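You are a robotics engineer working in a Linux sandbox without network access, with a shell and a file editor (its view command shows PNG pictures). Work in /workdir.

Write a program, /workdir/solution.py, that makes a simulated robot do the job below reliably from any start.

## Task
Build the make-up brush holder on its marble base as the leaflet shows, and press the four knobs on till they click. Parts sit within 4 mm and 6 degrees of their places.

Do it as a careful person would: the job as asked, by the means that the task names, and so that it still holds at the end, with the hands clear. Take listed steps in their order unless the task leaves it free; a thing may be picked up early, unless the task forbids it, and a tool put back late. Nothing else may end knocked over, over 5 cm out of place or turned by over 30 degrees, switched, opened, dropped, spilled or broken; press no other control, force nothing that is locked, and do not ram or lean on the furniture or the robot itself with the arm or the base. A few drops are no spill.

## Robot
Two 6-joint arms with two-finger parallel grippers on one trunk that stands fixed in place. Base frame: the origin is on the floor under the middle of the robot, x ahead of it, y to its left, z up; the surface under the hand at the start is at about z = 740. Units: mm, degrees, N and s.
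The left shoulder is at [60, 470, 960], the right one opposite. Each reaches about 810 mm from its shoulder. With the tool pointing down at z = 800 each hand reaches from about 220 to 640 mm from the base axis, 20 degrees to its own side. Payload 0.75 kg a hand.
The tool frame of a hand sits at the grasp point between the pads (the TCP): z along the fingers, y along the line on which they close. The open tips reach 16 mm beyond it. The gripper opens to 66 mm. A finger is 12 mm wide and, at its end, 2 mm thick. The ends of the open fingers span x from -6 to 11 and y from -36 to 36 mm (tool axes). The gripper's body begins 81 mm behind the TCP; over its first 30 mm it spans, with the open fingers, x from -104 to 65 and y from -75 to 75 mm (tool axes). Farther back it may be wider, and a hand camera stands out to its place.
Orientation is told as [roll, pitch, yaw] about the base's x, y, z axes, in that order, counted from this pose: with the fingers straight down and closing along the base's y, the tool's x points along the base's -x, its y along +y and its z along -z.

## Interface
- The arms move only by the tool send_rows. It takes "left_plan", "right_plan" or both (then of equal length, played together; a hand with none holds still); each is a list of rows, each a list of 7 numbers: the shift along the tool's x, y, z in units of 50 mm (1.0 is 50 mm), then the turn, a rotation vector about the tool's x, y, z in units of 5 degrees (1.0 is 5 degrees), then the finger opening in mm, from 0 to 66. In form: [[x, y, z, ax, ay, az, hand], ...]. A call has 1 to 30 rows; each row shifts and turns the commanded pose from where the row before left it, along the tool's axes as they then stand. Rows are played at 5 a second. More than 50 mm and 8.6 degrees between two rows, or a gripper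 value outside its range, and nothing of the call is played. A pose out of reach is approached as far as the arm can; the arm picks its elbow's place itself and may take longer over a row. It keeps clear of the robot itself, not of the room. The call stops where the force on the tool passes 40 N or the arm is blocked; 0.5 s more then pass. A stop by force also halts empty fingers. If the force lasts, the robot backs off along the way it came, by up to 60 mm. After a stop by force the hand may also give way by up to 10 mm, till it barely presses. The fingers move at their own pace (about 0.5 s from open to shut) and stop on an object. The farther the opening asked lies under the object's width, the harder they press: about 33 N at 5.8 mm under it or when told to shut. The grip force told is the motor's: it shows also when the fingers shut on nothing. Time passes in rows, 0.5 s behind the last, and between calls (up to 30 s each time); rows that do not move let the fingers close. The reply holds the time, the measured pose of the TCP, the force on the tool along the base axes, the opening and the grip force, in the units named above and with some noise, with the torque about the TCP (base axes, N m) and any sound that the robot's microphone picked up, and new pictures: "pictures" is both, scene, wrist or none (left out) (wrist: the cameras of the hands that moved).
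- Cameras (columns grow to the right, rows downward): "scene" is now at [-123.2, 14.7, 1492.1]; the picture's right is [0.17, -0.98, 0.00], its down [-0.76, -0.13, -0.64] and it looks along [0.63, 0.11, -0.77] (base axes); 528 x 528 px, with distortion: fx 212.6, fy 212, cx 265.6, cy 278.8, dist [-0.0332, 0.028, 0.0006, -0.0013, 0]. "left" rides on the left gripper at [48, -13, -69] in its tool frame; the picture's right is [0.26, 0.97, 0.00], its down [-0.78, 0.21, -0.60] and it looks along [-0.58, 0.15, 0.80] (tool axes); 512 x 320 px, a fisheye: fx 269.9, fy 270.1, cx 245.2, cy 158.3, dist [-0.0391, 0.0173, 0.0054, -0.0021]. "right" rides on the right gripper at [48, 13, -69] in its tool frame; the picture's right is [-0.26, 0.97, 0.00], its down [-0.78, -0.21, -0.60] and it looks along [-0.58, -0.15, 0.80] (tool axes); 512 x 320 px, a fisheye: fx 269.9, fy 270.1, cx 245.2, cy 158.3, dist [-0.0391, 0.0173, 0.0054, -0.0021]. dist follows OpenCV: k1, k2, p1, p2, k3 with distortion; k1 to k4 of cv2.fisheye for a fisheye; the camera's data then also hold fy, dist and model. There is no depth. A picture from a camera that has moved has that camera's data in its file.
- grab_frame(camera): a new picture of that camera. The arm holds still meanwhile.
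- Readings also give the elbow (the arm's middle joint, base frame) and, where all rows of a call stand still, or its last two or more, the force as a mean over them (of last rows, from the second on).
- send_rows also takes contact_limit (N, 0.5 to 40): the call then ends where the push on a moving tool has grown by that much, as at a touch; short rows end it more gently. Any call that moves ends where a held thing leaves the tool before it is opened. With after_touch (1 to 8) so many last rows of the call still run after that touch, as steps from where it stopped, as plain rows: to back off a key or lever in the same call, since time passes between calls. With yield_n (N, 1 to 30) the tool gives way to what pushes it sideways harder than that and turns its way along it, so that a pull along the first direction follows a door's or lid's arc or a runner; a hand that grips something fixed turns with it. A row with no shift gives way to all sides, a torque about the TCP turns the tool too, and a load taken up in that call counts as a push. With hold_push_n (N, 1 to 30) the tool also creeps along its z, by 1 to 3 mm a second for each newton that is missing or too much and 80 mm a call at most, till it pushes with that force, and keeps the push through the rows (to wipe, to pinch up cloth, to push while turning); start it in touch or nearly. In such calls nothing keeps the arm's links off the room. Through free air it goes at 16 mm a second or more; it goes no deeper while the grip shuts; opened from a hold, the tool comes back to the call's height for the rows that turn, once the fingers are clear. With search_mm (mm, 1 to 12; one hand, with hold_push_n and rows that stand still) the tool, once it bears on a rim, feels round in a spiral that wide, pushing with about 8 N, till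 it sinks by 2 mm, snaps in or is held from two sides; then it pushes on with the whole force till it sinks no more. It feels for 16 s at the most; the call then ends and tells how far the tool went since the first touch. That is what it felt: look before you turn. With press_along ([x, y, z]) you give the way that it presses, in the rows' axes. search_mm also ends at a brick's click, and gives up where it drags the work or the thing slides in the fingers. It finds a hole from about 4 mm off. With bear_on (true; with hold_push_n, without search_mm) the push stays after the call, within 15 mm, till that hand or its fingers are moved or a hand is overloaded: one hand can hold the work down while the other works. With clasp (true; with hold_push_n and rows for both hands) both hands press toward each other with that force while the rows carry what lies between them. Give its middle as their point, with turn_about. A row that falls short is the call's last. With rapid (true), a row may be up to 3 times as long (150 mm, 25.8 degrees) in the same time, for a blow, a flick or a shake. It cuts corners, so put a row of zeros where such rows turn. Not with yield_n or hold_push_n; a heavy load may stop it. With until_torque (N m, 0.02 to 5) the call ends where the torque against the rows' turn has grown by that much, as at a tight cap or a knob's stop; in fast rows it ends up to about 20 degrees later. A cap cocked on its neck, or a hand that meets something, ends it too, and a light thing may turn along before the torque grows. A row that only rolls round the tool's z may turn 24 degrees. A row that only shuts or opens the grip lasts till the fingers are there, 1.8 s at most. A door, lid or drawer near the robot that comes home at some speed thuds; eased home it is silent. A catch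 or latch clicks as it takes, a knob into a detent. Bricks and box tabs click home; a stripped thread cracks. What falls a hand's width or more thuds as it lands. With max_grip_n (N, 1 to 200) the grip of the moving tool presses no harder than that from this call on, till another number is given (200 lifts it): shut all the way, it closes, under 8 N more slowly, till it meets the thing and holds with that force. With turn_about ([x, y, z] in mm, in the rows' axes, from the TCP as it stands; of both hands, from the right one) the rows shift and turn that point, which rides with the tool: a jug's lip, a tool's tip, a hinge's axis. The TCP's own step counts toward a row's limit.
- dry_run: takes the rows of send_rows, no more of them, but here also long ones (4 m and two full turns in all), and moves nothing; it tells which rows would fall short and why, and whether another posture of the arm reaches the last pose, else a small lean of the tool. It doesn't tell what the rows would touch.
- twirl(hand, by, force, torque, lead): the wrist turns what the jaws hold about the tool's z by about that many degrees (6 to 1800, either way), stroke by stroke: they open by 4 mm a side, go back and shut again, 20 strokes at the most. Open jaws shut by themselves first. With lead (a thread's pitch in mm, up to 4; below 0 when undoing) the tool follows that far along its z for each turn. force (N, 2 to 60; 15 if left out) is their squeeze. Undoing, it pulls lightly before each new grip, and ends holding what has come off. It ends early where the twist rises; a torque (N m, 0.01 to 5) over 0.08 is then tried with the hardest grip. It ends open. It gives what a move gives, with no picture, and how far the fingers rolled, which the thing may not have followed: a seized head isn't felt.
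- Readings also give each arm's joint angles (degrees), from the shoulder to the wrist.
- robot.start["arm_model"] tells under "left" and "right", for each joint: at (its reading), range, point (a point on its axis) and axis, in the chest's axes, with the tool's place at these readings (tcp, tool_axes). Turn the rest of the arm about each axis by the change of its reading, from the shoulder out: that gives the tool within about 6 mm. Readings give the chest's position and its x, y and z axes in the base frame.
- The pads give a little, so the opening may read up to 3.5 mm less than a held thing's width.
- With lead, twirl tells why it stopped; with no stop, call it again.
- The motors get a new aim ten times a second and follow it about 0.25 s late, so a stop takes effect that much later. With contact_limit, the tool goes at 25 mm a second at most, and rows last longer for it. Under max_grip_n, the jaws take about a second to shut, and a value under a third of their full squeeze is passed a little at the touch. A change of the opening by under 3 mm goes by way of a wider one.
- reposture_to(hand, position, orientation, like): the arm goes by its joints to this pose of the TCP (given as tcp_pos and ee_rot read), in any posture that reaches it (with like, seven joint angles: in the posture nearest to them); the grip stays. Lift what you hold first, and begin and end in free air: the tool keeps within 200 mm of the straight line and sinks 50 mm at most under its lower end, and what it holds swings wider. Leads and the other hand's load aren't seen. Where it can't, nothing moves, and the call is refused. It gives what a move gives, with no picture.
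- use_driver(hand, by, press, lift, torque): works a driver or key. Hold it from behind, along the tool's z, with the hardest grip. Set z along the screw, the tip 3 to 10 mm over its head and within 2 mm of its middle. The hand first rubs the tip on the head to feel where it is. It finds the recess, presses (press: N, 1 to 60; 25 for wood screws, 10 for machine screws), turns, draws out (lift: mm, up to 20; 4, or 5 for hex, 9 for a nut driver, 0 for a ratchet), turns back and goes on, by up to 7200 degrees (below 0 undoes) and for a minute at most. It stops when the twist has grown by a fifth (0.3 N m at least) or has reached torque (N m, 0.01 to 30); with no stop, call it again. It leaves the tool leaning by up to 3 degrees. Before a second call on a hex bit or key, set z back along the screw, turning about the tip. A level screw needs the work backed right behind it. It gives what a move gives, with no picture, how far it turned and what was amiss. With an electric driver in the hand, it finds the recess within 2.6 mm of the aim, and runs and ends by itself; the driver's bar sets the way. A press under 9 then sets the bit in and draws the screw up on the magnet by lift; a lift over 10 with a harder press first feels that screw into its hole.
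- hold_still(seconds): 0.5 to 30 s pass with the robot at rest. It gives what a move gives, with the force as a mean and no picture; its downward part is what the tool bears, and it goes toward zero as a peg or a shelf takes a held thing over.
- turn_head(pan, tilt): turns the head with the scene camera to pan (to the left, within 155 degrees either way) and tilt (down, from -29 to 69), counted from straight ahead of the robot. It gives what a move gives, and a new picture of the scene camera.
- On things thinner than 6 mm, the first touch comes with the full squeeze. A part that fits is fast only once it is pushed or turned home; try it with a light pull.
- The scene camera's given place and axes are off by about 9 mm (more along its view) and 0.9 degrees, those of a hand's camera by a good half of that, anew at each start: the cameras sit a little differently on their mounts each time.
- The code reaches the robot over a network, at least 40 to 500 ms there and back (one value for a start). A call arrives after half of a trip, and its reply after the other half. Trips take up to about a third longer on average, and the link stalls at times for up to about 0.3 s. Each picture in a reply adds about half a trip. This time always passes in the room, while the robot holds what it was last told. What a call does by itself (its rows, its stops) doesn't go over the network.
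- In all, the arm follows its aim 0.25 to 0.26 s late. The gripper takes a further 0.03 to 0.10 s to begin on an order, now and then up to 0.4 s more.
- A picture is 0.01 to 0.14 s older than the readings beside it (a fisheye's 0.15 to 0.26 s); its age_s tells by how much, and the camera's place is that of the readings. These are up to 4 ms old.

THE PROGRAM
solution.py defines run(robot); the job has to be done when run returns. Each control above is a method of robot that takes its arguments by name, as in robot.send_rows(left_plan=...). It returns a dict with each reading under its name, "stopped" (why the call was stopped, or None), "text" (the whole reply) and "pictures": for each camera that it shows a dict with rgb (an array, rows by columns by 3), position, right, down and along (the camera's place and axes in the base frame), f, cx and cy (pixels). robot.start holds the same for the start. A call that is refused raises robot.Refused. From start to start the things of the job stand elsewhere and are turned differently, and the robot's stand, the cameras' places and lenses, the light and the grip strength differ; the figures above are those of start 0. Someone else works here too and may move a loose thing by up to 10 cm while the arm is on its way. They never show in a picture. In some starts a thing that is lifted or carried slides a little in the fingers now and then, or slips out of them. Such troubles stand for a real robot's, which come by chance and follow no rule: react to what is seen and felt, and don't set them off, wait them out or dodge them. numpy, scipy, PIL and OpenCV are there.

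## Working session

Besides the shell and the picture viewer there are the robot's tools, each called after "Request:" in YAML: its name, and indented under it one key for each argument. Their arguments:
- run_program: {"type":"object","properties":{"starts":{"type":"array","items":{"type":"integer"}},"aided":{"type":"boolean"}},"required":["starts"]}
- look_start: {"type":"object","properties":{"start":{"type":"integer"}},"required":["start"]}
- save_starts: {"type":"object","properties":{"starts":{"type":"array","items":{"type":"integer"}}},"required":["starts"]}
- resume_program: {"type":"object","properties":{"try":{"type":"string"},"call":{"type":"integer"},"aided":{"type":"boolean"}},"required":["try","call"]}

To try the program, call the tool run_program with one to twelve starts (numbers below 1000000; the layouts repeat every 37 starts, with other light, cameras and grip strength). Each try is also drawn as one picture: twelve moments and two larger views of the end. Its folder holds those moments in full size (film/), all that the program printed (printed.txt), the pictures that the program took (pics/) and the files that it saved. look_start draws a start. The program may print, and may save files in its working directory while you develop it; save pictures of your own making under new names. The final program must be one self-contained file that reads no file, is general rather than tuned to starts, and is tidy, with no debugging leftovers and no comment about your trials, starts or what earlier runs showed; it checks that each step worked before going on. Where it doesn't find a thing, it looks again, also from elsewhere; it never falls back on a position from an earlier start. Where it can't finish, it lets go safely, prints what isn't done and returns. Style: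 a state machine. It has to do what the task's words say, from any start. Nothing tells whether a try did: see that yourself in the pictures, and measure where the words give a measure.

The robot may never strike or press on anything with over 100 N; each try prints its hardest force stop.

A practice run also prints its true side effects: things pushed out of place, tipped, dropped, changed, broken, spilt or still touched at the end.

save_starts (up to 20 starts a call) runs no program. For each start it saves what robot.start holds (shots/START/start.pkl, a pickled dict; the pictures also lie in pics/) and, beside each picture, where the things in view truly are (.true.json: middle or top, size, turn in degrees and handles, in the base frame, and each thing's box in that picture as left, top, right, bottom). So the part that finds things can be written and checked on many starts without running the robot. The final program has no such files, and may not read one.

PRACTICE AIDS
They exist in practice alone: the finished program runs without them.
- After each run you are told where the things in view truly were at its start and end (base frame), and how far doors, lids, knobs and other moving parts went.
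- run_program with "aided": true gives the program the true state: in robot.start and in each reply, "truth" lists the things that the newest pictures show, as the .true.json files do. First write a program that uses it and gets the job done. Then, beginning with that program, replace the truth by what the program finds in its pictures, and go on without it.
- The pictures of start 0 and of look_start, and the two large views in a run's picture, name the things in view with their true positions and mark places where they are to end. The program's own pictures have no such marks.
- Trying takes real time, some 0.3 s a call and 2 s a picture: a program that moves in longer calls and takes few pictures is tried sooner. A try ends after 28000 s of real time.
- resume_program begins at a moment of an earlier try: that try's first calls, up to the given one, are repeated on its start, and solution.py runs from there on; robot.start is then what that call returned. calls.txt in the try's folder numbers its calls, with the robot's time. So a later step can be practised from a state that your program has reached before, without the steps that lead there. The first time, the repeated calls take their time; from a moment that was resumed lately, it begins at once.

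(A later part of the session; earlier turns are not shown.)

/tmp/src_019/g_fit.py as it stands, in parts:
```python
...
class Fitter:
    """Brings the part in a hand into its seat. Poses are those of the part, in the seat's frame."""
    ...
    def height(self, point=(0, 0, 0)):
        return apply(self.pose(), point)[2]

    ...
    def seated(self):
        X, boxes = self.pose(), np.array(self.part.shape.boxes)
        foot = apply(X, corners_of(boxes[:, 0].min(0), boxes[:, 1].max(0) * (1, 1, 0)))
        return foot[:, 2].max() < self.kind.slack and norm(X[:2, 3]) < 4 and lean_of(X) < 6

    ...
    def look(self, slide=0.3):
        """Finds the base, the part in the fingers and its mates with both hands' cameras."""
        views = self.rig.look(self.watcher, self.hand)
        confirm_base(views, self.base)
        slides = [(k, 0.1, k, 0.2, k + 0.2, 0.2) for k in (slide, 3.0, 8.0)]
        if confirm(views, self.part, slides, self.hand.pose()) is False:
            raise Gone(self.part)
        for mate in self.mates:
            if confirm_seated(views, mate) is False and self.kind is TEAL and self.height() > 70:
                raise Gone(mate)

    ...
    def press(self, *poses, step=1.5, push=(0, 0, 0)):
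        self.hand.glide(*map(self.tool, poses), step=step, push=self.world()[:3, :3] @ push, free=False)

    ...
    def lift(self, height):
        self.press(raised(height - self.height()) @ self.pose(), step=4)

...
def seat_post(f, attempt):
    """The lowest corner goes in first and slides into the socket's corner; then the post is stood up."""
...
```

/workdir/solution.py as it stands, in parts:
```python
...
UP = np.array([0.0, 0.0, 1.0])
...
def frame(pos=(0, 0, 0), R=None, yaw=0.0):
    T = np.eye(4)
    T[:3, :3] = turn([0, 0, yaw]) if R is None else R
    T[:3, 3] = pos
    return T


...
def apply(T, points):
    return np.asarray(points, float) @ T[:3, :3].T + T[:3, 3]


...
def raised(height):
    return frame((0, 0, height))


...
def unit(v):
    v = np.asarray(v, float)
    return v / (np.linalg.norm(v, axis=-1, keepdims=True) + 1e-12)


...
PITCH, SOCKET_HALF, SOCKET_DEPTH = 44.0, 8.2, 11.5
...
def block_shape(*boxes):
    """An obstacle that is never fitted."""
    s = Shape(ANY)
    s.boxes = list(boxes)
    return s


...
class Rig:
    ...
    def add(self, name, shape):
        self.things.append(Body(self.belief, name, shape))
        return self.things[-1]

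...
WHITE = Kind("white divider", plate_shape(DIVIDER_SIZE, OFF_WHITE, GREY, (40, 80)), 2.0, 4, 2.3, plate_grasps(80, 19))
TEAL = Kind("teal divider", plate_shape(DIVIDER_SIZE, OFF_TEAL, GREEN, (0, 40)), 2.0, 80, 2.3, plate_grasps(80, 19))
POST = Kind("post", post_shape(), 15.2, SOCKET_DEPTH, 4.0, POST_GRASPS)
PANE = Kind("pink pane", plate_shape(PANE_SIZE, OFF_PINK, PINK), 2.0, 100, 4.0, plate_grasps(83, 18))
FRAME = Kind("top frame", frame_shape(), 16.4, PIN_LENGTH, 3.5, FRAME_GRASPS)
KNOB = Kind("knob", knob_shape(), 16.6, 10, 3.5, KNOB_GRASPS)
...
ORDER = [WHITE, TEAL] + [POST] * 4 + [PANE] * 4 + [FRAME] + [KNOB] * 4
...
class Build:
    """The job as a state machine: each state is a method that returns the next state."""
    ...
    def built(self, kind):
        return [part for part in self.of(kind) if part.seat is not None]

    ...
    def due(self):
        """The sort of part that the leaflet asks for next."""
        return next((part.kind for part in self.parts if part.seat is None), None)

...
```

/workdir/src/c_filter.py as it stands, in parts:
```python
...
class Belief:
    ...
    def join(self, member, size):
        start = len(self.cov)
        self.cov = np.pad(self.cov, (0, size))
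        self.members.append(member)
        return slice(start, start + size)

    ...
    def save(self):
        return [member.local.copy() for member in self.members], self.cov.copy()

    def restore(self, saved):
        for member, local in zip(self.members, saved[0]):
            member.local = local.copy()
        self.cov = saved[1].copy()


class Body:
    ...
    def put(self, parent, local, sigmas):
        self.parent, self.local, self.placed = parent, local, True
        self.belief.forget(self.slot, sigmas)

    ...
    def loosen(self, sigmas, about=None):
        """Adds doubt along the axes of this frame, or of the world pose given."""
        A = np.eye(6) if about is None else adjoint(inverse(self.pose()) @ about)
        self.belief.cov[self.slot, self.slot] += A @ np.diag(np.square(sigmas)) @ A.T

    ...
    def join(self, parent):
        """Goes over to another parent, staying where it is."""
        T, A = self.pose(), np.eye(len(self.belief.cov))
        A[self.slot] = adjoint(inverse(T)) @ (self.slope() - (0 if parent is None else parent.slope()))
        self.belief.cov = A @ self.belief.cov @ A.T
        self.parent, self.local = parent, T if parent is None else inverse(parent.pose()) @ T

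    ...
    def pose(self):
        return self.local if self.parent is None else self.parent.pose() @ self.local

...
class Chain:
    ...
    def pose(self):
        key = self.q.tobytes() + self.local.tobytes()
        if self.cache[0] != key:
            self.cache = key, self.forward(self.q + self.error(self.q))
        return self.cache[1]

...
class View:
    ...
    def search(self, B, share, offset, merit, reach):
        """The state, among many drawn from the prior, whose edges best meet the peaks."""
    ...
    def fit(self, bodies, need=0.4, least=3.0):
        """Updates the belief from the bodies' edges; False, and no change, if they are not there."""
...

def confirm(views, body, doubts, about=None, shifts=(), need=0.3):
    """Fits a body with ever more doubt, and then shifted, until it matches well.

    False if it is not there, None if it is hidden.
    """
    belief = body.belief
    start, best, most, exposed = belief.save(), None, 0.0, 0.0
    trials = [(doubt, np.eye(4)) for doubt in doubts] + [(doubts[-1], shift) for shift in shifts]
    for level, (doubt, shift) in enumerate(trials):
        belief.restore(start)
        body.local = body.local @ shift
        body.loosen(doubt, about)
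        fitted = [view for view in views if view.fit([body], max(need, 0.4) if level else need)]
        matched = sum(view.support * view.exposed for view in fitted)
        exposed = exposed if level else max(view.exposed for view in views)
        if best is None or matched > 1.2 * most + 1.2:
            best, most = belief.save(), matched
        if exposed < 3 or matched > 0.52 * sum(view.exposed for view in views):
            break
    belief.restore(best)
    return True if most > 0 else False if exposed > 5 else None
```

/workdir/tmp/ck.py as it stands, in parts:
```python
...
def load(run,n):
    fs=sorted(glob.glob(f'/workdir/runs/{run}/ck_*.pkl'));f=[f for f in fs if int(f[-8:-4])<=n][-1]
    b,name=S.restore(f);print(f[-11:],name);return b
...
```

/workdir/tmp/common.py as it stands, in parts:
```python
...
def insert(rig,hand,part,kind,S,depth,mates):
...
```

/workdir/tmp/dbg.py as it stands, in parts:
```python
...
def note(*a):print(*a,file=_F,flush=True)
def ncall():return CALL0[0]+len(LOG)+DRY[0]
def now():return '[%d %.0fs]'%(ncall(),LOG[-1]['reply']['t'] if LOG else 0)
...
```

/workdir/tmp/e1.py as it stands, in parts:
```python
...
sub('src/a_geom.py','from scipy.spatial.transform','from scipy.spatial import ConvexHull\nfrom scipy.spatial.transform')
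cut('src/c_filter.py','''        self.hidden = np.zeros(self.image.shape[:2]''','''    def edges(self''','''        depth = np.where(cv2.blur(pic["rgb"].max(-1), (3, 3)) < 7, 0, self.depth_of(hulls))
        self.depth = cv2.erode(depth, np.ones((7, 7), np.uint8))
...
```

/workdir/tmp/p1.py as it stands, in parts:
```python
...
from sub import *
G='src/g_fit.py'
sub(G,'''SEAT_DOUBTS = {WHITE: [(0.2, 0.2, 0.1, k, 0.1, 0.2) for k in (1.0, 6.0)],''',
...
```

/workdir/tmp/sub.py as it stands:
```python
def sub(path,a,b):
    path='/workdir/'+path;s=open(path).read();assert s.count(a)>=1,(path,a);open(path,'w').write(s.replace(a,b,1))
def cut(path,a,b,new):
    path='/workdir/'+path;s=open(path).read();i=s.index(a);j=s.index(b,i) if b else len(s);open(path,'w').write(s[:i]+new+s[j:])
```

```bash
cd /workdir; cat > tmp/pa.py <<'E'
import sys,re,glob,pickle,numpy as np
np.set_printoptions(precision=1,suppress=True,linewidth=200)
for d in sorted(glob.glob('runs/%s_start*'%sys.argv[1]),key=lambda s:int(s.split('start')[1])):
    L={e['n']:e for e in pickle.load(open(d+'/log.pkl','rb'))}
    cur=None;side=None
    for l in open(d+'/log.txt'):
        t=re.match(r'\[(\d+) (\d+)s\] (.*)',l)
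        if not t:continue
        n,r=int(t[1]),t[3]
        if r.startswith('pick'):side=r.split()[2];tilt=r.split()[-1]
        if r.startswith('=='):
            if cur and len(cur)>3 and not r.startswith('== release') and att<4:
                h=[i for i,c in enumerate(cur) if c[0]=='hover'][0]
                sg=np.array([-np.sign(cur[h][1][4]),np.sign(cur[h][1][3]),1])
                print(d[9:],n,side[0],tilt,att,' '.join(str(c[1][:3]*sg) for c in (cur[h+1],cur[h+2],cur[-2],cur[-1])),len(cur)-h-3,'Fz %.1f %.1f'%(cur[h+1][2][2]-cur[h][2][2],cur[-2][2][2]-cur[h][2][2]))
            cur=[] if r.startswith('== seat post') else None
            if cur is not None:att=int(r.split()[-1])
        elif cur is not None and r.split()[0] in('hover','press','look'):
            cur.append((r.split()[0],np.array(re.search(r'\[(.*?)\]',r)[1].split(),float),np.array(L[n]['reply'][side+'_ft_force'])))
E
python tmp/pa.py 019
```

```text
start0 135 r 32 0 [ 3.4  3.7 12.2] [ 3.5  3.1 12.1] [ 1.2 -3.3 11.3] [ 2.  -1.2 11.8] 4 Fz 10.3 9.9
start0 172 r 32 0 [ 4.5  1.7 11.7] [ 1.6 -0.3 11.4] [ 0.7 -1.5 11.1] [ 1.9 -0.3 11.4] 4 Fz 7.4 8.0
start1 126 r 39 0 [ 2.9  2.9 10.6] [ 2.1  0.2 10.6] [ 1.2 -0.6 10.2] [ 1.8 -0.1 11.3] 4 Fz 3.0 5.2
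start1 135 r 39 1 [ 4.1  2.6 11.6] [ 2.3 -0.3 11.3] [ 1.2 -0.1 11.3] [ 1.7  0.1 11.4] 4 Fz 11.7 13.1
start1 170 r 32 0 [ 4.9  3.1 11.9] [ 2.2 -0.1 11.5] [ 1.6  0.1 11.4] [ 1.5  0.4 11.6] 4 Fz 2.6 4.7
start1 178 r 32 1 [ 4.   3.  12.1] [ 0.9  0.2 11.5] [ 0.8  0.2 11.2] [ 1.1  0.4 11.3] 4 Fz 1.2 5.0
start1 186 r 32 2 [ 3.2  1.4 11.8] [ 1.4 -0.9 11.4] [ 0.7 -1.7 11.3] [ 1.5 -1.2 11.5] 4 Fz 2.7 5.6
start1 195 r 32 3 [ 5.4  3.6 11.9] [ 1.3 -0.4 11.5] [ 1.6 -1.5 11.5] [ 1.5 -1.2 11.6] 4 Fz 2.9 3.2
start1 227 r 15 0 [ 4.1  3.5 12.2] [ 2.5  1.1 11.7] [ 1.6 -0.6 11.5] [ 1.8 -0.5 11.7] 4 Fz 10.8 13.6
start1 236 r 15 1 [ 3.9  3.  12.2] [ 3.9  3.  12.1] [ 2.4  1.  11.9] [ 2.5 -0.5 11.9] 4 Fz 11.5 15.3
start1 277 r 15 0 [ 4.5  2.2 12.1] [ 2.4  1.3 11.7] [ 1.7  0.1 11.6] [ 2.1 -0.3 11.8] 4 Fz 9.6 13.4
start1 289 r 15 1 [ 5.1  3.7 12.2] [ 2.3 -0.2 11.9] [ 1.4 -0.4 11.7] [ 2.1 -0.5 11.7] 4 Fz 8.1 10.5
start2 144 l 32 0 [ 2.6  4.5 11.5] [ 0.1  4.1 11.3] [-5.  -0.2 10.5] [-5.   3.  10.9] 5 Fz 13.9 25.3
start2 212 r 25 0 [ 5.5  3.9 12.4] [ 3.7 -0.1 12.3] [ 2.4 -0.5 12.4] [ 2.4 -0.5 12.5] 4 Fz 8.3 7.1
start3 196 r 15 0 [ 5.5  4.6 12.5] [ 5.7  4.3 12.5] [ 0.7 -2.1 11.5] [ 2.6 -0.4 11.4] 4 Fz 9.7 11.7
start3 208 r 15 1 [ 3.7  2.8 11.8] [ 3.7  2.6 11.6] [ 1.9 -0.3 10.9] [ 4.7 -0.1 11.2] 4 Fz 7.4 10.6
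start3 218 r 15 2 [ 4.   2.2 11.8] [ 1.1 -0.9 11.1] [-0.3 -2.3 10.5] [ 1.4 -0.8 12.5] 4 Fz 5.4 5.5
start3 226 r 15 3 [ 6.5  4.9 13. ] [ 3.1  1.9 13.2] [-0.  -0.  12.4] [ 2.8  1.3 12.2] 4 Fz 4.7 5.0
start4 231 r 15 0 [ 4.3  3.2 12.6] [ 4.   2.  12.2] [-0.1 -2.6 11. ] [ 4.5 -2.6 10.6] 4 Fz 5.3 6.3
start4 272 r 15 0 [ 2.6  3.  12.8] [ 0.6  3.4 12.9] [-0.6  1.8 12.5] [-0.4  2.  12.4] 4 Fz 13.0 13.6
start4 282 r 15 1 [ 3.1  4.2 12.7] [ 0.5  1.3 12.6] [-0.2  1.2 12.3] [-0.2  1.5 12.3] 4 Fz 10.8 13.1
start4 292 r 15 2 [ 3.3  6.4 12.7] [ 1.1  5.3 12.5] [-1.8  3.4 12.1] [-0.6  4.5 12.6] 4 Fz 9.1 10.9
start7 125 r 32 0 [ 3.2  2.6 11.8] [ 2.5  0.5 10.9] [-1.2 -5.1 10.2] [ 4.3 -4.1 11.1] 4 Fz 6.4 8.3
start7 137 r 32 1 [ 3.7  3.8 11.3] [ 3.9  3.4 11.3] [-1.4 -1.7 10.1] [ 3.9 -3.3  6. ] 4 Fz 5.5 6.3
start8 146 r 39 0 [ 4.4  3.1 11.8] [ 3.7  2.9 11.7] [ 0.4 -2.4 11. ] [ 1.9 -1.4 11.3] 4 Fz 8.3 11.4
start8 154 r 39 1 [ 4.9  2.4 11.5] [ 2.2 -1.2 11.5] [ 1.5 -2.2 11.1] [ 1.6 -1.5 11.2] 4 Fz 3.6 6.3
start8 164 r 39 2 [ 4.9  4.9 12. ] [ 2.7  1.4 12. ] [ 2.3 -0.3 11.6] [ 2.5  0.4 11.7] 4 Fz 1.4 3.3
start8 174 r 39 3 [ 5.5  0.4 11.9] [ 1.1  0.4 11.8] [ 1.5 -0.4 11.5] [ 1.5  0.  11.6] 4 Fz 11.7 12.0
start9 180 r 25 0 [ 5.4  2.3 12.6] [ 1.7  0.9 12.2] [ 0.8 -1.5 12. ] [ 1.1 -0.6 12. ] 4 Fz 5.0 7.9
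start10 130 r 25 0 [ 5.8  1.7 15.1] [ 2.2  2.  15. ] [ 1.5  1.5 14.6] [-0.3  0.2 12.1] 4 Fz 8.8 6.9
start10 142 r 25 1 [ 4.8  4.5 16.5] [ 4.1  4.2 21.9] [ 0.5  2.4 15.9] [-0.1 -0.  15.1] 4 Fz 14.0 12.4
start10 153 r 25 2 [ 5.8 -2.2 16.7] [ 3.2 -2.8 18.2] [ 1.2 -3.7 17.2] [-0.5 -2.2 17.5] 4 Fz 4.9 3.1
start10 164 r 25 3 [ 6.3 -0.5 15.9] [ 2.3 -0.1 16.1] [ 0.2 -0.2 14.5] [-1.  -1.4 13.9] 4 Fz 5.6 4.2
start10 321 r 0 0 [ 0.9  1.7 11.2] [-1.8  0.6 11. ] [-3.1 -1.8  9.6] [ 0.5 -1.  10.3] 3 Fz 3.1 2.2
start10 332 r 0 1 [ 2.3  2.6 11.6] [-0.8  1.9 10.9] [-2.8 -1.2 10. ] [ 0.3 -0.8 10.8] 4 Fz 6.4 7.0
start10 371 r 0 0 [ 1.5  4.3 12.2] [-1.3  3.5 12. ] [-3.6 -1.6 11.2] [-0.9 -0.6 10.6] 4 Fz 5.0 1.3
start11 148 r 25 0 [ 3.8  3.1 12. ] [ 1.8 -0.4 12.1] [ 1.3 -1.7 11.4] [ 2.5 -0.4 12. ] 4 Fz 3.0 5.7
start11 184 r 15 0 [ 3.4  2.9 10.9] [ 3.7  2.5 10.6] [ 4.8 -1.4  9.1] [ 4.4 -1.  11.1] 6 Fz 1.8 9.6
start11 195 r 15 1 [ 4.2  3.1 11.7] [ 4.2  2.9 11.4] [ 5.1 -0.5  9.7] [ 4.8 -0.8 11.1] 6 Fz 8.2 18.7
start11 206 r 15 2 [ 3.8  4.8 11.1] [ 4.6  4.1 10.5] [ 4.6 -1.2  9.5] [ 5.6 -0.9 10.9] 5 Fz 8.4 17.8
start19 118 l 32 0 [ 5.1  3.8 12.6] [ 2.6  0.4 12.4] [ 1.1 -0.4 11.7] [ 1.7  0.6 12. ] 4 Fz 14.7 15.1
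start19 160 r 39 0 [ 3.4  4.2 10. ] [ 1.7  1.1 10.4] [3.2 4.7 9.7] [3.3 4.4 9.6] 6 Fz 9.3 16.8
start19 168 r 39 1 [ 3.5  3.2 10.6] [ 2.  -0.2  9.7] [1.7 0.1 9.8] [2.1 0.7 9.8] 4 Fz 9.7 8.9
start19 206 r 25 0 [ 3.9  3.5 12.5] [ 1.4  1.9 11.9] [ 0.4  1.3 11.8] [ 0.3  2.3 12. ] 4 Fz 7.1 8.5
```

```bash
cd /workdir/tmp; python t2.py "divider pane frame knob" 019_start{0,1,2,3,4,7,8,9,10,11,19} > t2.out; awk '{k=$3; n[k]++; if ($4>1.5||$4<-1.5||$9>1.5||$9<-1.5||$5>2.5||$10>2.5) print}END{for(k in n)print k,n[k]}' t2.out; python t2.py post 019_start{0,2,7,9} | awk '{if ($4>1.5||$4<-1.5||$9>1.5||$9<-1.5||$5>2.5||$10>2.5) print}'
```

```text
0 62 whit  -0.6  0.3 0.33/14 0.55/11 | -10.2  0.7 0.43/15 0.38/11 |  -0.5  0.3 0.31/14 0.56/11 |  -0.6  0.3 0.31/14 0.56/11
0 250 pink   0.2  0.3 0.79/ 9 0.47/11 |   0.3  0.3 0.78/10 0.47/11 |   0.2  0.2 0.75/ 9 0.47/11 |   0.2  0.2 0.75/ 9 0.47/11
0 425 knob   0.7  0.4 0.72/ 5 0.53/ 6 |   0.7  0.4 0.66/ 5 0.53/ 6 |   0.8  0.2 0.72/ 5 0.52/ 7 |   0.8  0.1 0.72/ 5 0.51/ 7
0 449 knob   1.1  0.1 0.83/ 3 0.42/ 7 |   1.1  0.0 0.84/ 3 0.42/ 7 |   1.5  0.8 0.00/ 2 0.49/ 7 |   1.6  0.9 0.00/ 2 0.49/ 7
0 474 knob  -0.2  0.4 0.47/ 3 0.50/ 7 |  -0.3  0.7 0.46/ 3 0.48/ 7 |  -0.2  0.5 0.46/ 3 0.48/ 7 |  -0.3  0.7 0.46/ 3 0.49/ 7
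0 502 knob   2.0  0.2 0.00/ 2 0.53/ 5 |   2.2  0.2 0.00/ 2 0.54/ 5 |   2.0  0.2 0.00/ 2 0.53/ 5 |   2.2  0.2 0.00/ 2 0.54/ 5
1 45 whit   0.3  0.4 0.43/12 0.52/11 | -11.2  0.9 0.51/13 0.39/11 |   0.3  0.4 0.42/12 0.53/11 |   0.3  0.4 0.42/12 0.53/11
1 315 pink   0.2  0.6 0.53/ 9 0.40/11 |   0.2  0.6 0.53/ 9 0.40/11 |   0.2  0.7 0.52/ 9 0.41/11 |   0.2  0.7 0.52/ 9 0.41/11
1 382 pink   0.5  0.5 0.58/ 9 0.56/11 |   0.5  0.5 0.58/ 9 0.56/11 |   0.5  0.5 0.58/ 9 0.57/11 |   0.5  0.5 0.58/ 9 0.57/11
1 479 knob   0.5  0.4 0.87/ 6 0.59/ 6 |   0.5  0.5 0.87/ 6 0.59/ 6 |   0.4  0.4 0.86/ 6 0.55/ 5 |   0.5  0.3 0.86/ 6 0.55/ 5
1 516 knob   0.1  1.5 0.66/ 5 0.56/ 6 |   0.1  1.6 0.66/ 5 0.56/ 6 |   0.1  1.5 0.64/ 6 0.53/ 6 |   0.1  1.7 0.67/ 6 0.53/ 6
1 551 knob   0.1  0.4 0.70/ 5 0.47/ 7 |  -0.0  0.8 0.71/ 5 0.52/ 6 |   0.2  0.3 0.73/ 5 0.52/ 7 |   0.1  0.5 0.73/ 5 0.52/ 7
1 579 knob   1.9  0.5 0.69/ 4 0.61/ 7 |   2.0  0.6 0.68/ 4 0.61/ 7 |   1.8  0.3 0.66/ 4 0.56/ 8 |   1.9  0.3 0.67/ 4 0.59/ 7
2 349 pink  -0.0  0.1 0.75/ 9 0.56/10 |   0.0  0.1 0.76/ 9 0.56/10 |  -0.0  0.1 0.74/ 9 0.57/10 |  -0.0  0.1 0.74/ 9 0.56/10
2 385 pink  -0.1  0.6 0.70/ 9 0.47/10 |  -0.2  0.6 0.70/ 9 0.47/10 |  -0.2  0.6 0.71/ 9 0.49/10 |  -0.2  0.6 0.70/ 9 0.49/10
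2 445 knob   0.5  0.7 0.75/ 6 0.50/ 7 |   0.5  0.8 0.76/ 6 0.50/ 7 |   0.5  0.8 0.73/ 6 0.53/ 7 |   0.5  1.0 0.73/ 6 0.53/ 7
2 469 knob   1.3  0.7 0.86/ 5 0.48/ 7 |   1.4  0.9 0.87/ 5 0.48/ 7 |   1.3  0.7 0.86/ 5 0.48/ 7 |   1.4  0.9 0.86/ 5 0.48/ 7
2 500 knob   1.2  0.1 0.80/ 4 0.56/ 8 |   1.2  0.1 0.79/ 4 0.55/ 8 |   1.2  0.2 0.78/ 4 0.55/ 8 |   1.2  0.1 0.79/ 4 0.55/ 8
2 529 knob   2.1  0.4 0.00/ 0 0.63/ 6 |   2.4  0.3 0.00/ 0 0.64/ 6 |   2.1  0.4 0.00/ 0 0.62/ 6 |   2.4  0.3 0.00/ 0 0.64/ 6
3 61 whit   0.6  0.2 0.38/12 0.48/11 | -13.4  0.5 0.36/ 9 0.20/ 8 |   0.5  0.1 0.37/12 0.49/11 | -13.5  0.4 0.36/ 9 0.27/ 8
3 320 pink  -0.1  0.5 0.60/ 9 0.56/10 |  -0.1  0.5 0.60/ 9 0.56/10 |  -0.1  0.5 0.58/10 0.55/10 |  -0.1  0.5 0.58/10 0.56/10
3 461 knob   1.7  0.5 0.61/ 5 0.34/ 9 |   1.8  0.4 0.61/ 5 0.35/ 9 |   1.8  0.4 0.57/ 5 0.36/ 8 |   2.0  0.3 0.56/ 5 0.37/ 8
3 554 knob   0.0  0.0 0.00/ 3 0.25/ 6 |   0.0  0.0 0.00/ 3 0.28/ 7 |   0.0  0.0 0.00/ 3 0.25/ 6 |   0.0  0.0 0.00/ 3 0.28/ 7
3 566 knob  -0.4  2.8 0.80/ 4 0.24/ 6 |  -0.3  4.2 0.81/ 4 0.25/ 6 |  -0.4  2.8 0.80/ 4 0.28/ 7 |  -0.3  4.2 0.81/ 4 0.28/ 7
4 61 whit   0.1  0.2 0.39/13 0.42/11 | -13.2  0.7 0.46/13 0.25/ 9 |   0.2  0.2 0.37/13 0.41/12 |   0.1  0.4 0.15/13 0.38/10
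4 321 pink  -0.5  2.2 0.69/ 9 0.37/11 |  -0.5  2.2 0.69/ 9 0.37/11 |  -0.5  2.2 0.65/ 9 0.37/11 |  -0.5  2.3 0.65/ 9 0.36/11
4 437 pink  -1.3  4.5 0.77/ 9 0.38/11 |  -1.3  4.5 0.77/ 9 0.39/11 |  -1.3  4.5 0.77/ 9 0.39/11 |  -1.3  4.6 0.77/ 9 0.38/11
4 505 knob  -0.5  1.1 0.53/ 4 0.43/ 6 |  -0.5  1.2 0.60/ 4 0.43/ 6 |  -0.5  1.0 0.55/ 4 0.43/ 6 |  -0.5  1.2 0.58/ 4 0.43/ 6
4 534 knob  -1.3  0.2 0.83/ 6 0.43/ 5 |  -1.3  0.2 0.84/ 6 0.42/ 5 |  -1.2  0.2 0.81/ 5 0.45/ 6 |  -1.2  0.3 0.81/ 5 0.44/ 6
4 559 knob   1.4  0.7 0.32/ 4 0.32/ 8 |  -2.4  0.8 0.37/ 4 0.15/ 8 |  -1.3  2.0 0.00/ 2 0.43/ 7 |  -1.5  2.8 0.00/ 2 0.43/ 7
4 589 knob  -0.7  0.8 0.00/ 2 0.49/ 8 |  -0.7  1.0 0.00/ 2 0.49/ 7 |  -0.7  0.8 0.00/ 2 0.49/ 8 |  -0.7  1.0 0.00/ 2 0.49/ 7
7 48 whit  -0.8  3.0 0.44/13 0.34/10 |  -8.8  1.7 0.48/14 0.25/10 |  -0.8  2.7 0.44/13 0.30/10 |   2.3  6.2 0.10/13 0.30/ 9
7 248 pink   1.0  0.2 0.83/ 9 0.43/10 |   1.1  0.2 0.84/ 9 0.43/10 |   1.0  0.1 0.81/ 9 0.43/10 |   1.1  0.1 0.81/ 9 0.43/10
7 280 pink  -1.0  3.7 0.79/10 0.36/11 |  -1.0  3.7 0.79/10 0.36/11 |  -1.1  3.7 0.75/10 0.38/11 |  -1.1  3.7 0.75/10 0.38/11
7 353 pink   1.1  0.4 0.63/ 9 0.44/10 |   1.3  0.4 0.65/ 9 0.44/10 |   1.1  0.3 0.63/ 9 0.44/10 |   1.3  0.3 0.63/ 9 0.45/10
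7 416 knob   0.8  0.5 0.65/ 4 0.45/ 6 |   0.8  0.5 0.63/ 4 0.46/ 6 |   0.8  0.5 0.65/ 4 0.45/ 6 |   0.8  0.5 0.63/ 4 0.46/ 6
7 456 knob   0.3  0.1 0.75/ 4 0.63/ 6 |   0.3  0.2 0.74/ 4 0.63/ 6 |   0.3  0.2 0.74/ 4 0.65/ 6 |   0.3  0.2 0.74/ 4 0.65/ 6
7 488 knob   0.3  0.5 0.63/ 4 0.67/ 7 |   0.3  0.6 0.62/ 4 0.67/ 7 |   0.3  0.5 0.63/ 4 0.68/ 7 |   0.3  0.5 0.63/ 4 0.67/ 7
7 515 knob  -0.8  0.5 0.59/ 4 0.58/ 8 |  -0.8  0.5 0.59/ 4 0.58/ 8 |  -0.8  0.5 0.53/ 3 0.58/ 8 |  -0.8  0.5 0.53/ 3 0.58/ 8
8 66 whit   0.1  0.1 0.34/12 0.61/16 | -11.6  0.3 0.48/12 0.34/12 |  -0.0  0.2 0.33/12 0.63/16 |  -0.1  0.2 0.33/12 0.61/17
8 393 pink   0.3  0.2 0.78/ 9 0.47/15 |   0.3  0.2 0.78/ 9 0.47/15 |   0.2  0.2 0.76/ 9 0.48/15 |   0.2  0.2 0.75/ 9 0.48/15
8 460 knob   0.8  1.4 0.70/ 4 0.54/ 6 |   0.9  1.6 0.69/ 4 0.54/ 6 |   0.8  1.5 0.66/ 4 0.55/ 6 |   0.9  1.7 0.64/ 4 0.55/ 6
8 487 knob   0.2  0.6 0.00/ 1 0.48/ 7 |   0.1  0.7 0.00/ 1 0.47/ 7 |   0.2  0.6 0.00/ 1 0.48/ 7 |   0.1  0.7 0.00/ 1 0.47/ 7
8 515 knob   0.3  1.8 0.80/ 4 0.56/ 6 |   0.3  2.1 0.80/ 4 0.56/ 6 |   0.3  1.9 0.76/ 4 0.56/ 6 |   0.3  2.2 0.74/ 4 0.57/ 7
8 546 knob   0.4  0.5 0.64/ 4 0.56/ 7 |   0.6  2.3 0.62/ 4 0.60/ 6 |   0.3  0.4 0.66/ 4 0.58/ 7 |   0.3  0.5 0.66/ 4 0.58/ 7
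9 44 whit   0.1  0.2 0.40/12 0.44/12 |  -8.0  0.5 0.48/12 0.29/12 |   0.1  0.2 0.39/12 0.44/12 |  -8.0  0.5 0.48/12 0.29/ 6
9 233 pink  -0.7  0.3 0.76/ 9 0.35/11 |  -0.7  0.3 0.75/ 9 0.35/11 |  -0.7  0.3 0.75/ 9 0.35/11 |  -0.7  0.3 0.75/ 9 0.35/11
9 412 knob  -0.3  1.4 0.74/ 5 0.41/ 6 |  -0.3  1.8 0.75/ 5 0.43/ 6 |  -0.4  2.1 0.67/ 4 0.42/ 6 |  -0.4  2.8 0.67/ 5 0.44/ 7
9 441 knob   0.0  1.4 0.92/ 5 0.68/ 6 |   0.0  1.6 0.92/ 5 0.68/ 6 |   0.0  1.4 0.90/ 5 0.68/ 6 |   0.0  1.6 0.90/ 5 0.68/ 6
9 478 knob   0.0  1.8 0.88/ 5 0.48/ 6 |   0.0  2.1 0.88/ 5 0.49/ 6 |   0.1  1.4 0.86/ 4 0.52/ 6 |  -0.0  2.2 0.85/ 4 0.51/ 6
9 513 knob  -0.2  0.8 0.00/ 0 0.62/ 7 |  -0.2  0.9 0.00/ 0 0.62/ 7 |  -0.2  0.8 0.00/ 0 0.62/ 7 |  -0.2  0.9 0.00/ 0 0.62/ 7
10 41 whit   1.1  0.7 0.33/12 0.55/11 | -11.2  0.4 0.44/13 0.44/12 |   1.1  0.8 0.30/12 0.58/11 |   1.1  0.8 0.31/12 0.58/11
10 434 pink  -4.6  8.9 0.56/10 0.68/12 |  -4.8  9.1 0.57/10 0.68/12 |  -4.6  8.9 0.53/11 0.69/12 |  -4.9  9.1 0.53/11 0.72/12
10 468 pink   0.8  0.5 0.59/ 9 0.58/11 |   0.8  0.5 0.59/ 9 0.58/11 |   0.8  0.5 0.60/ 9 0.59/11 |   0.8  0.6 0.60/ 9 0.59/11
10 502 pink   0.7  0.2 0.78/ 9 0.40/11 |   0.7  0.1 0.78/ 9 0.46/11 |   0.7  0.9 0.68/10 0.46/11 |   0.8  0.9 0.67/10 0.46/11
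10 568 knob  -0.4  1.0 0.82/ 6 0.56/ 6 |  -0.4  1.0 0.85/ 5 0.57/ 6 |  -0.4  0.9 0.80/ 5 0.57/ 6 |  -0.3  0.8 0.80/ 5 0.58/ 6
10 603 knob   0.5  1.1 0.80/ 6 0.26/ 7 |   0.7  1.9 0.81/ 6 0.30/ 6 |   0.3  0.8 0.80/ 6 0.31/ 6 |   0.7  1.9 0.81/ 6 0.27/ 6
10 645 knob   0.2  0.7 0.00/ 2 0.49/ 6 |   0.4  0.8 0.00/ 2 0.49/ 6 |   0.1  0.7 0.00/ 1 0.49/ 6 |   0.6  0.8 0.00/ 1 0.49/ 6
10 676 knob   1.2  1.2 0.79/ 3 0.51/ 6 |   1.3  1.4 0.80/ 3 0.50/ 6 |   1.2  1.1 0.74/ 3 0.48/ 5 |   1.4  1.1 0.74/ 3 0.49/ 5
11 45 whit   0.4  0.4 0.42/13 0.53/11 |  -9.9  0.7 0.48/13 0.29/11 |   0.3  0.3 0.40/13 0.54/11 |   0.3  0.3 0.40/13 0.53/12
11 348 pink   0.5  0.9 0.51/ 9 0.51/11 |   0.5  0.9 0.51/ 9 0.51/11 |   0.4  0.9 0.48/ 9 0.52/12 |   0.4  0.9 0.49/ 9 0.51/12
11 486 knob   1.4  0.6 0.66/ 5 0.57/ 7 |   1.5  0.8 0.70/ 4 0.57/ 7 |   1.4  0.7 0.64/ 5 0.58/ 7 |   1.5  0.9 0.64/ 5 0.57/ 7
11 514 knob   1.5  0.8 0.00/ 2 0.71/ 7 |   1.6  1.0 0.00/ 2 0.71/ 7 |   1.5  0.8 0.00/ 2 0.71/ 7 |   1.6  1.0 0.00/ 2 0.71/ 7
11 561 knob   1.0  0.5 0.93/ 5 0.62/ 7 |   1.0  0.6 0.93/ 5 0.62/ 7 |   0.9  0.5 0.90/ 5 0.60/ 7 |   1.0  0.5 0.91/ 5 0.61/ 7
11 609 knob   1.3  0.6 0.00/ 0 0.62/ 6 |   1.4  0.7 0.00/ 0 0.64/ 6 |   1.3  0.6 0.00/ 0 0.62/ 6 |   1.4  0.7 0.00/ 0 0.64/ 6
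19 29 whit   0.8  0.3 0.31/12 0.27/11 |  -8.1  0.3 0.35/12 0.14/11 |   0.8  0.3 0.31/12 0.27/11 |  -8.1  0.3 0.36/12 0.27/10
19 376 pink   1.0  0.3 0.67/ 9 0.45/11 |   1.1  0.3 0.67/ 9 0.45/11 |   1.0  0.3 0.65/ 9 0.45/11 |   1.0  0.3 0.65/ 9 0.45/11
19 475 knob   0.5  0.3 0.64/ 4 0.67/ 7 |   0.5  0.4 0.62/ 4 0.67/ 6 |   0.5  0.3 0.61/ 4 0.66/ 7 |   0.5  0.4 0.61/ 4 0.67/ 7
19 506 knob   1.4  0.9 0.75/ 5 0.47/ 6 |   1.4  1.3 0.75/ 5 0.46/ 6 |   1.4  0.8 0.76/ 5 0.45/ 6 |   1.4  1.2 0.76/ 5 0.46/ 6
19 540 knob   0.8  0.7 0.60/ 3 0.62/ 7 |   0.8  0.8 0.65/ 3 0.62/ 7 |   0.8  0.7 0.56/ 3 0.63/ 7 |   0.9  0.7 0.58/ 3 0.62/ 7
19 575 knob   1.9  0.6 0.35/ 3 0.35/ 6 |   3.6  0.2 0.00/ 3 0.51/ 7 |   3.2  0.2 0.00/ 2 0.47/ 6 |   3.6  0.2 0.00/ 2 0.51/ 7
pink 44
knob 43
top 11
whit 11
teal 11
0 198 post   0.4  0.9 0.73/ 6 0.68/20 |   0.3  0.9 0.73/ 6 0.68/20 |   0.4  0.9 0.68/ 6 0.68/20 |   0.4  0.9 0.68/ 6 0.68/20
0 224 post  -0.1  0.7 0.70/ 8 0.64/20 |  -0.1  0.7 0.70/ 8 0.64/20 |  -0.1  0.7 0.70/ 9 0.64/20 |  -0.2  0.7 0.70/ 9 0.64/20
2 134 post   0.5  1.0 0.84/ 8 0.75/18 |   0.5  1.0 0.82/ 9 0.75/18 |   0.6  0.9 0.76/ 8 0.75/18 |   0.6  0.9 0.77/ 8 0.75/18
7 168 post  -1.8  0.7 0.70/11 0.68/18 |  -1.9  0.6 0.71/11 0.68/18 |  -1.9  0.6 0.66/11 0.67/18 |  -1.9  0.6 0.67/11 0.67/18
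9 172 post  -0.1  1.5 0.82/ 6 0.63/20 |  -0.1  1.5 0.79/ 6 0.63/20 |  -0.1  1.6 0.75/ 7 0.64/20 |  -0.1  1.6 0.73/ 7 0.64/20
9 208 post  -0.5  0.4 0.65/ 9 0.65/20 |  -0.5  0.4 0.64/ 9 0.65/20 |  -0.8  1.2 0.59/11 0.67/20 |  -0.8  1.2 0.58/11 0.67/20
```

```bash
cd /workdir; cat > tmp/e2.py <<'E'
import sys;sys.path.insert(0,'/workdir/tmp')
from sub import *
cut('src/c_filter.py','def confirm(views',None,'''def confirm(views, body, doubts, about=None, shifts=(), need=0.3, enough=0.52):
    """Fits a body with ever more doubt, and then shifted, until it matches well enough.

    False if it is not there, None if it is hidden.
    """
    belief = body.belief
    start = best = belief.save()
    most, exposed = -np.inf, 0.0
    trials = [(doubt, np.eye(4)) for doubt in doubts] + [(doubts[1], shift) for shift in shifts]
    for level, (doubt, shift) in enumerate(trials):
        belief.restore(start)
        body.local = body.local @ shift
        body.loosen(doubt, about)
        fitted = [view for view in views if view.fit([body], max(need, 0.4) if level else need)]
        total = sum(view.exposed for view in views)
        matched = sum(view.support * view.exposed for view in fitted)
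        exposed = exposed if level else max(view.exposed for view in views)
        surplus = matched - 0.3 * sum(view.exposed for view in fitted)
        if fitted and surplus > most + 0.08 * total + 0.5:
            best, most = belief.save(), surplus
        elif not level:
            best = belief.save()
        if exposed < 3 or matched > enough * total:
            break
    belief.restore(best)
    return True if most > -np.inf else False if exposed > 5 else None
''')
sub('src/g_fit.py','''        if confirm(views, self.part, slides, self.hand.pose()) is False:''','''        drops = [raised(-12), raised(-24)] if self.kind is POST else []
        if confirm(views[::-1], self.part, slides, self.hand.pose(), drops, enough=0.62 if drops else 0.52) is False:''')
E
python tmp/e2.py; cat > tmp/x_post.py <<'E'
ORDER[:]=[POST]*4+[WHITE,TEAL]+[PANE]*4+[FRAME]+[KNOB]*4
V=[0]
_drag0=Fitter.drag
def drag(self,X,corner,way,depth):
    if V[0]==0:return _drag0(self,X,corner,way,depth)
    rim=self.height(corner)
    X=raised(rim-apply(X,corner)[2])@X
    for force in (0.5,1.1,1.8,2.6):
        if V[0]==1:
            self.press(X,step=9,push=force*unit(way)-1.5*UP)
            if self.height(corner)>rim-1.6:self.press(raised(-depth)@X,step=9,push=force*unit(way))
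        else:self.press(frame(0.4*force*unit(way*(1,1,0)))@X,raised(1-depth)@X,step=1.2,push=force*unit(way)-1.0*UP)
        if self.height(corner)<rim-1.6:return True
        if (apply(self.pose(),corner)-apply(X,corner))@unit(way)>2.5:break
    return False
Fitter.drag=drag
_carry=Build.carry;_fetch=Build.fetch
def carry(self):
    r=_carry(self);f=self.fitter
    k=len(self.built(POST))+int(self.rig.robot.start['left_tcp_pos'][0])
    for j in range(3):
        V[0]=(k+j)%3;n=ncall()
        note(now(),'== seat post 0')
        seat_post(f,0);f.look(slide=0.8);ok=f.seated()
        note(now(),'== release' if ok else '== fail','post RESULT',V[0],ok,ncall()-n,j)
        if j==2 and ok:return self.release
        f.lift(SOCKET_DEPTH+8)
    V[0]=2
    return r
Build.carry=carry
def fetch(self):
    if not getattr(self,'fake',0):
        self.fake=1
        self.rig.add('cross',block_shape(((-38.5,-1.5,0),(38.5,1.5,76)),((-1.5,-38.5,0),(1.5,38.5,76)))).put(self.base,np.eye(4),np.zeros(6))
    return _fetch(self) if self.due() is POST else self.finish
Build.fetch=fetch
E
python dev/build.py tmp/dbg.py tmp/x_post.py; tail -3 solution.py
```

```text
        self.rig.add('cross',block_shape(((-38.5,-1.5,0),(38.5,1.5,76)),((-1.5,-38.5,0),(1.5,38.5,76)))).put(self.base,np.eye(4),np.zeros(6))
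    return _fetch(self) if self.due() is POST else self.finish
Build.fetch=fetch
```

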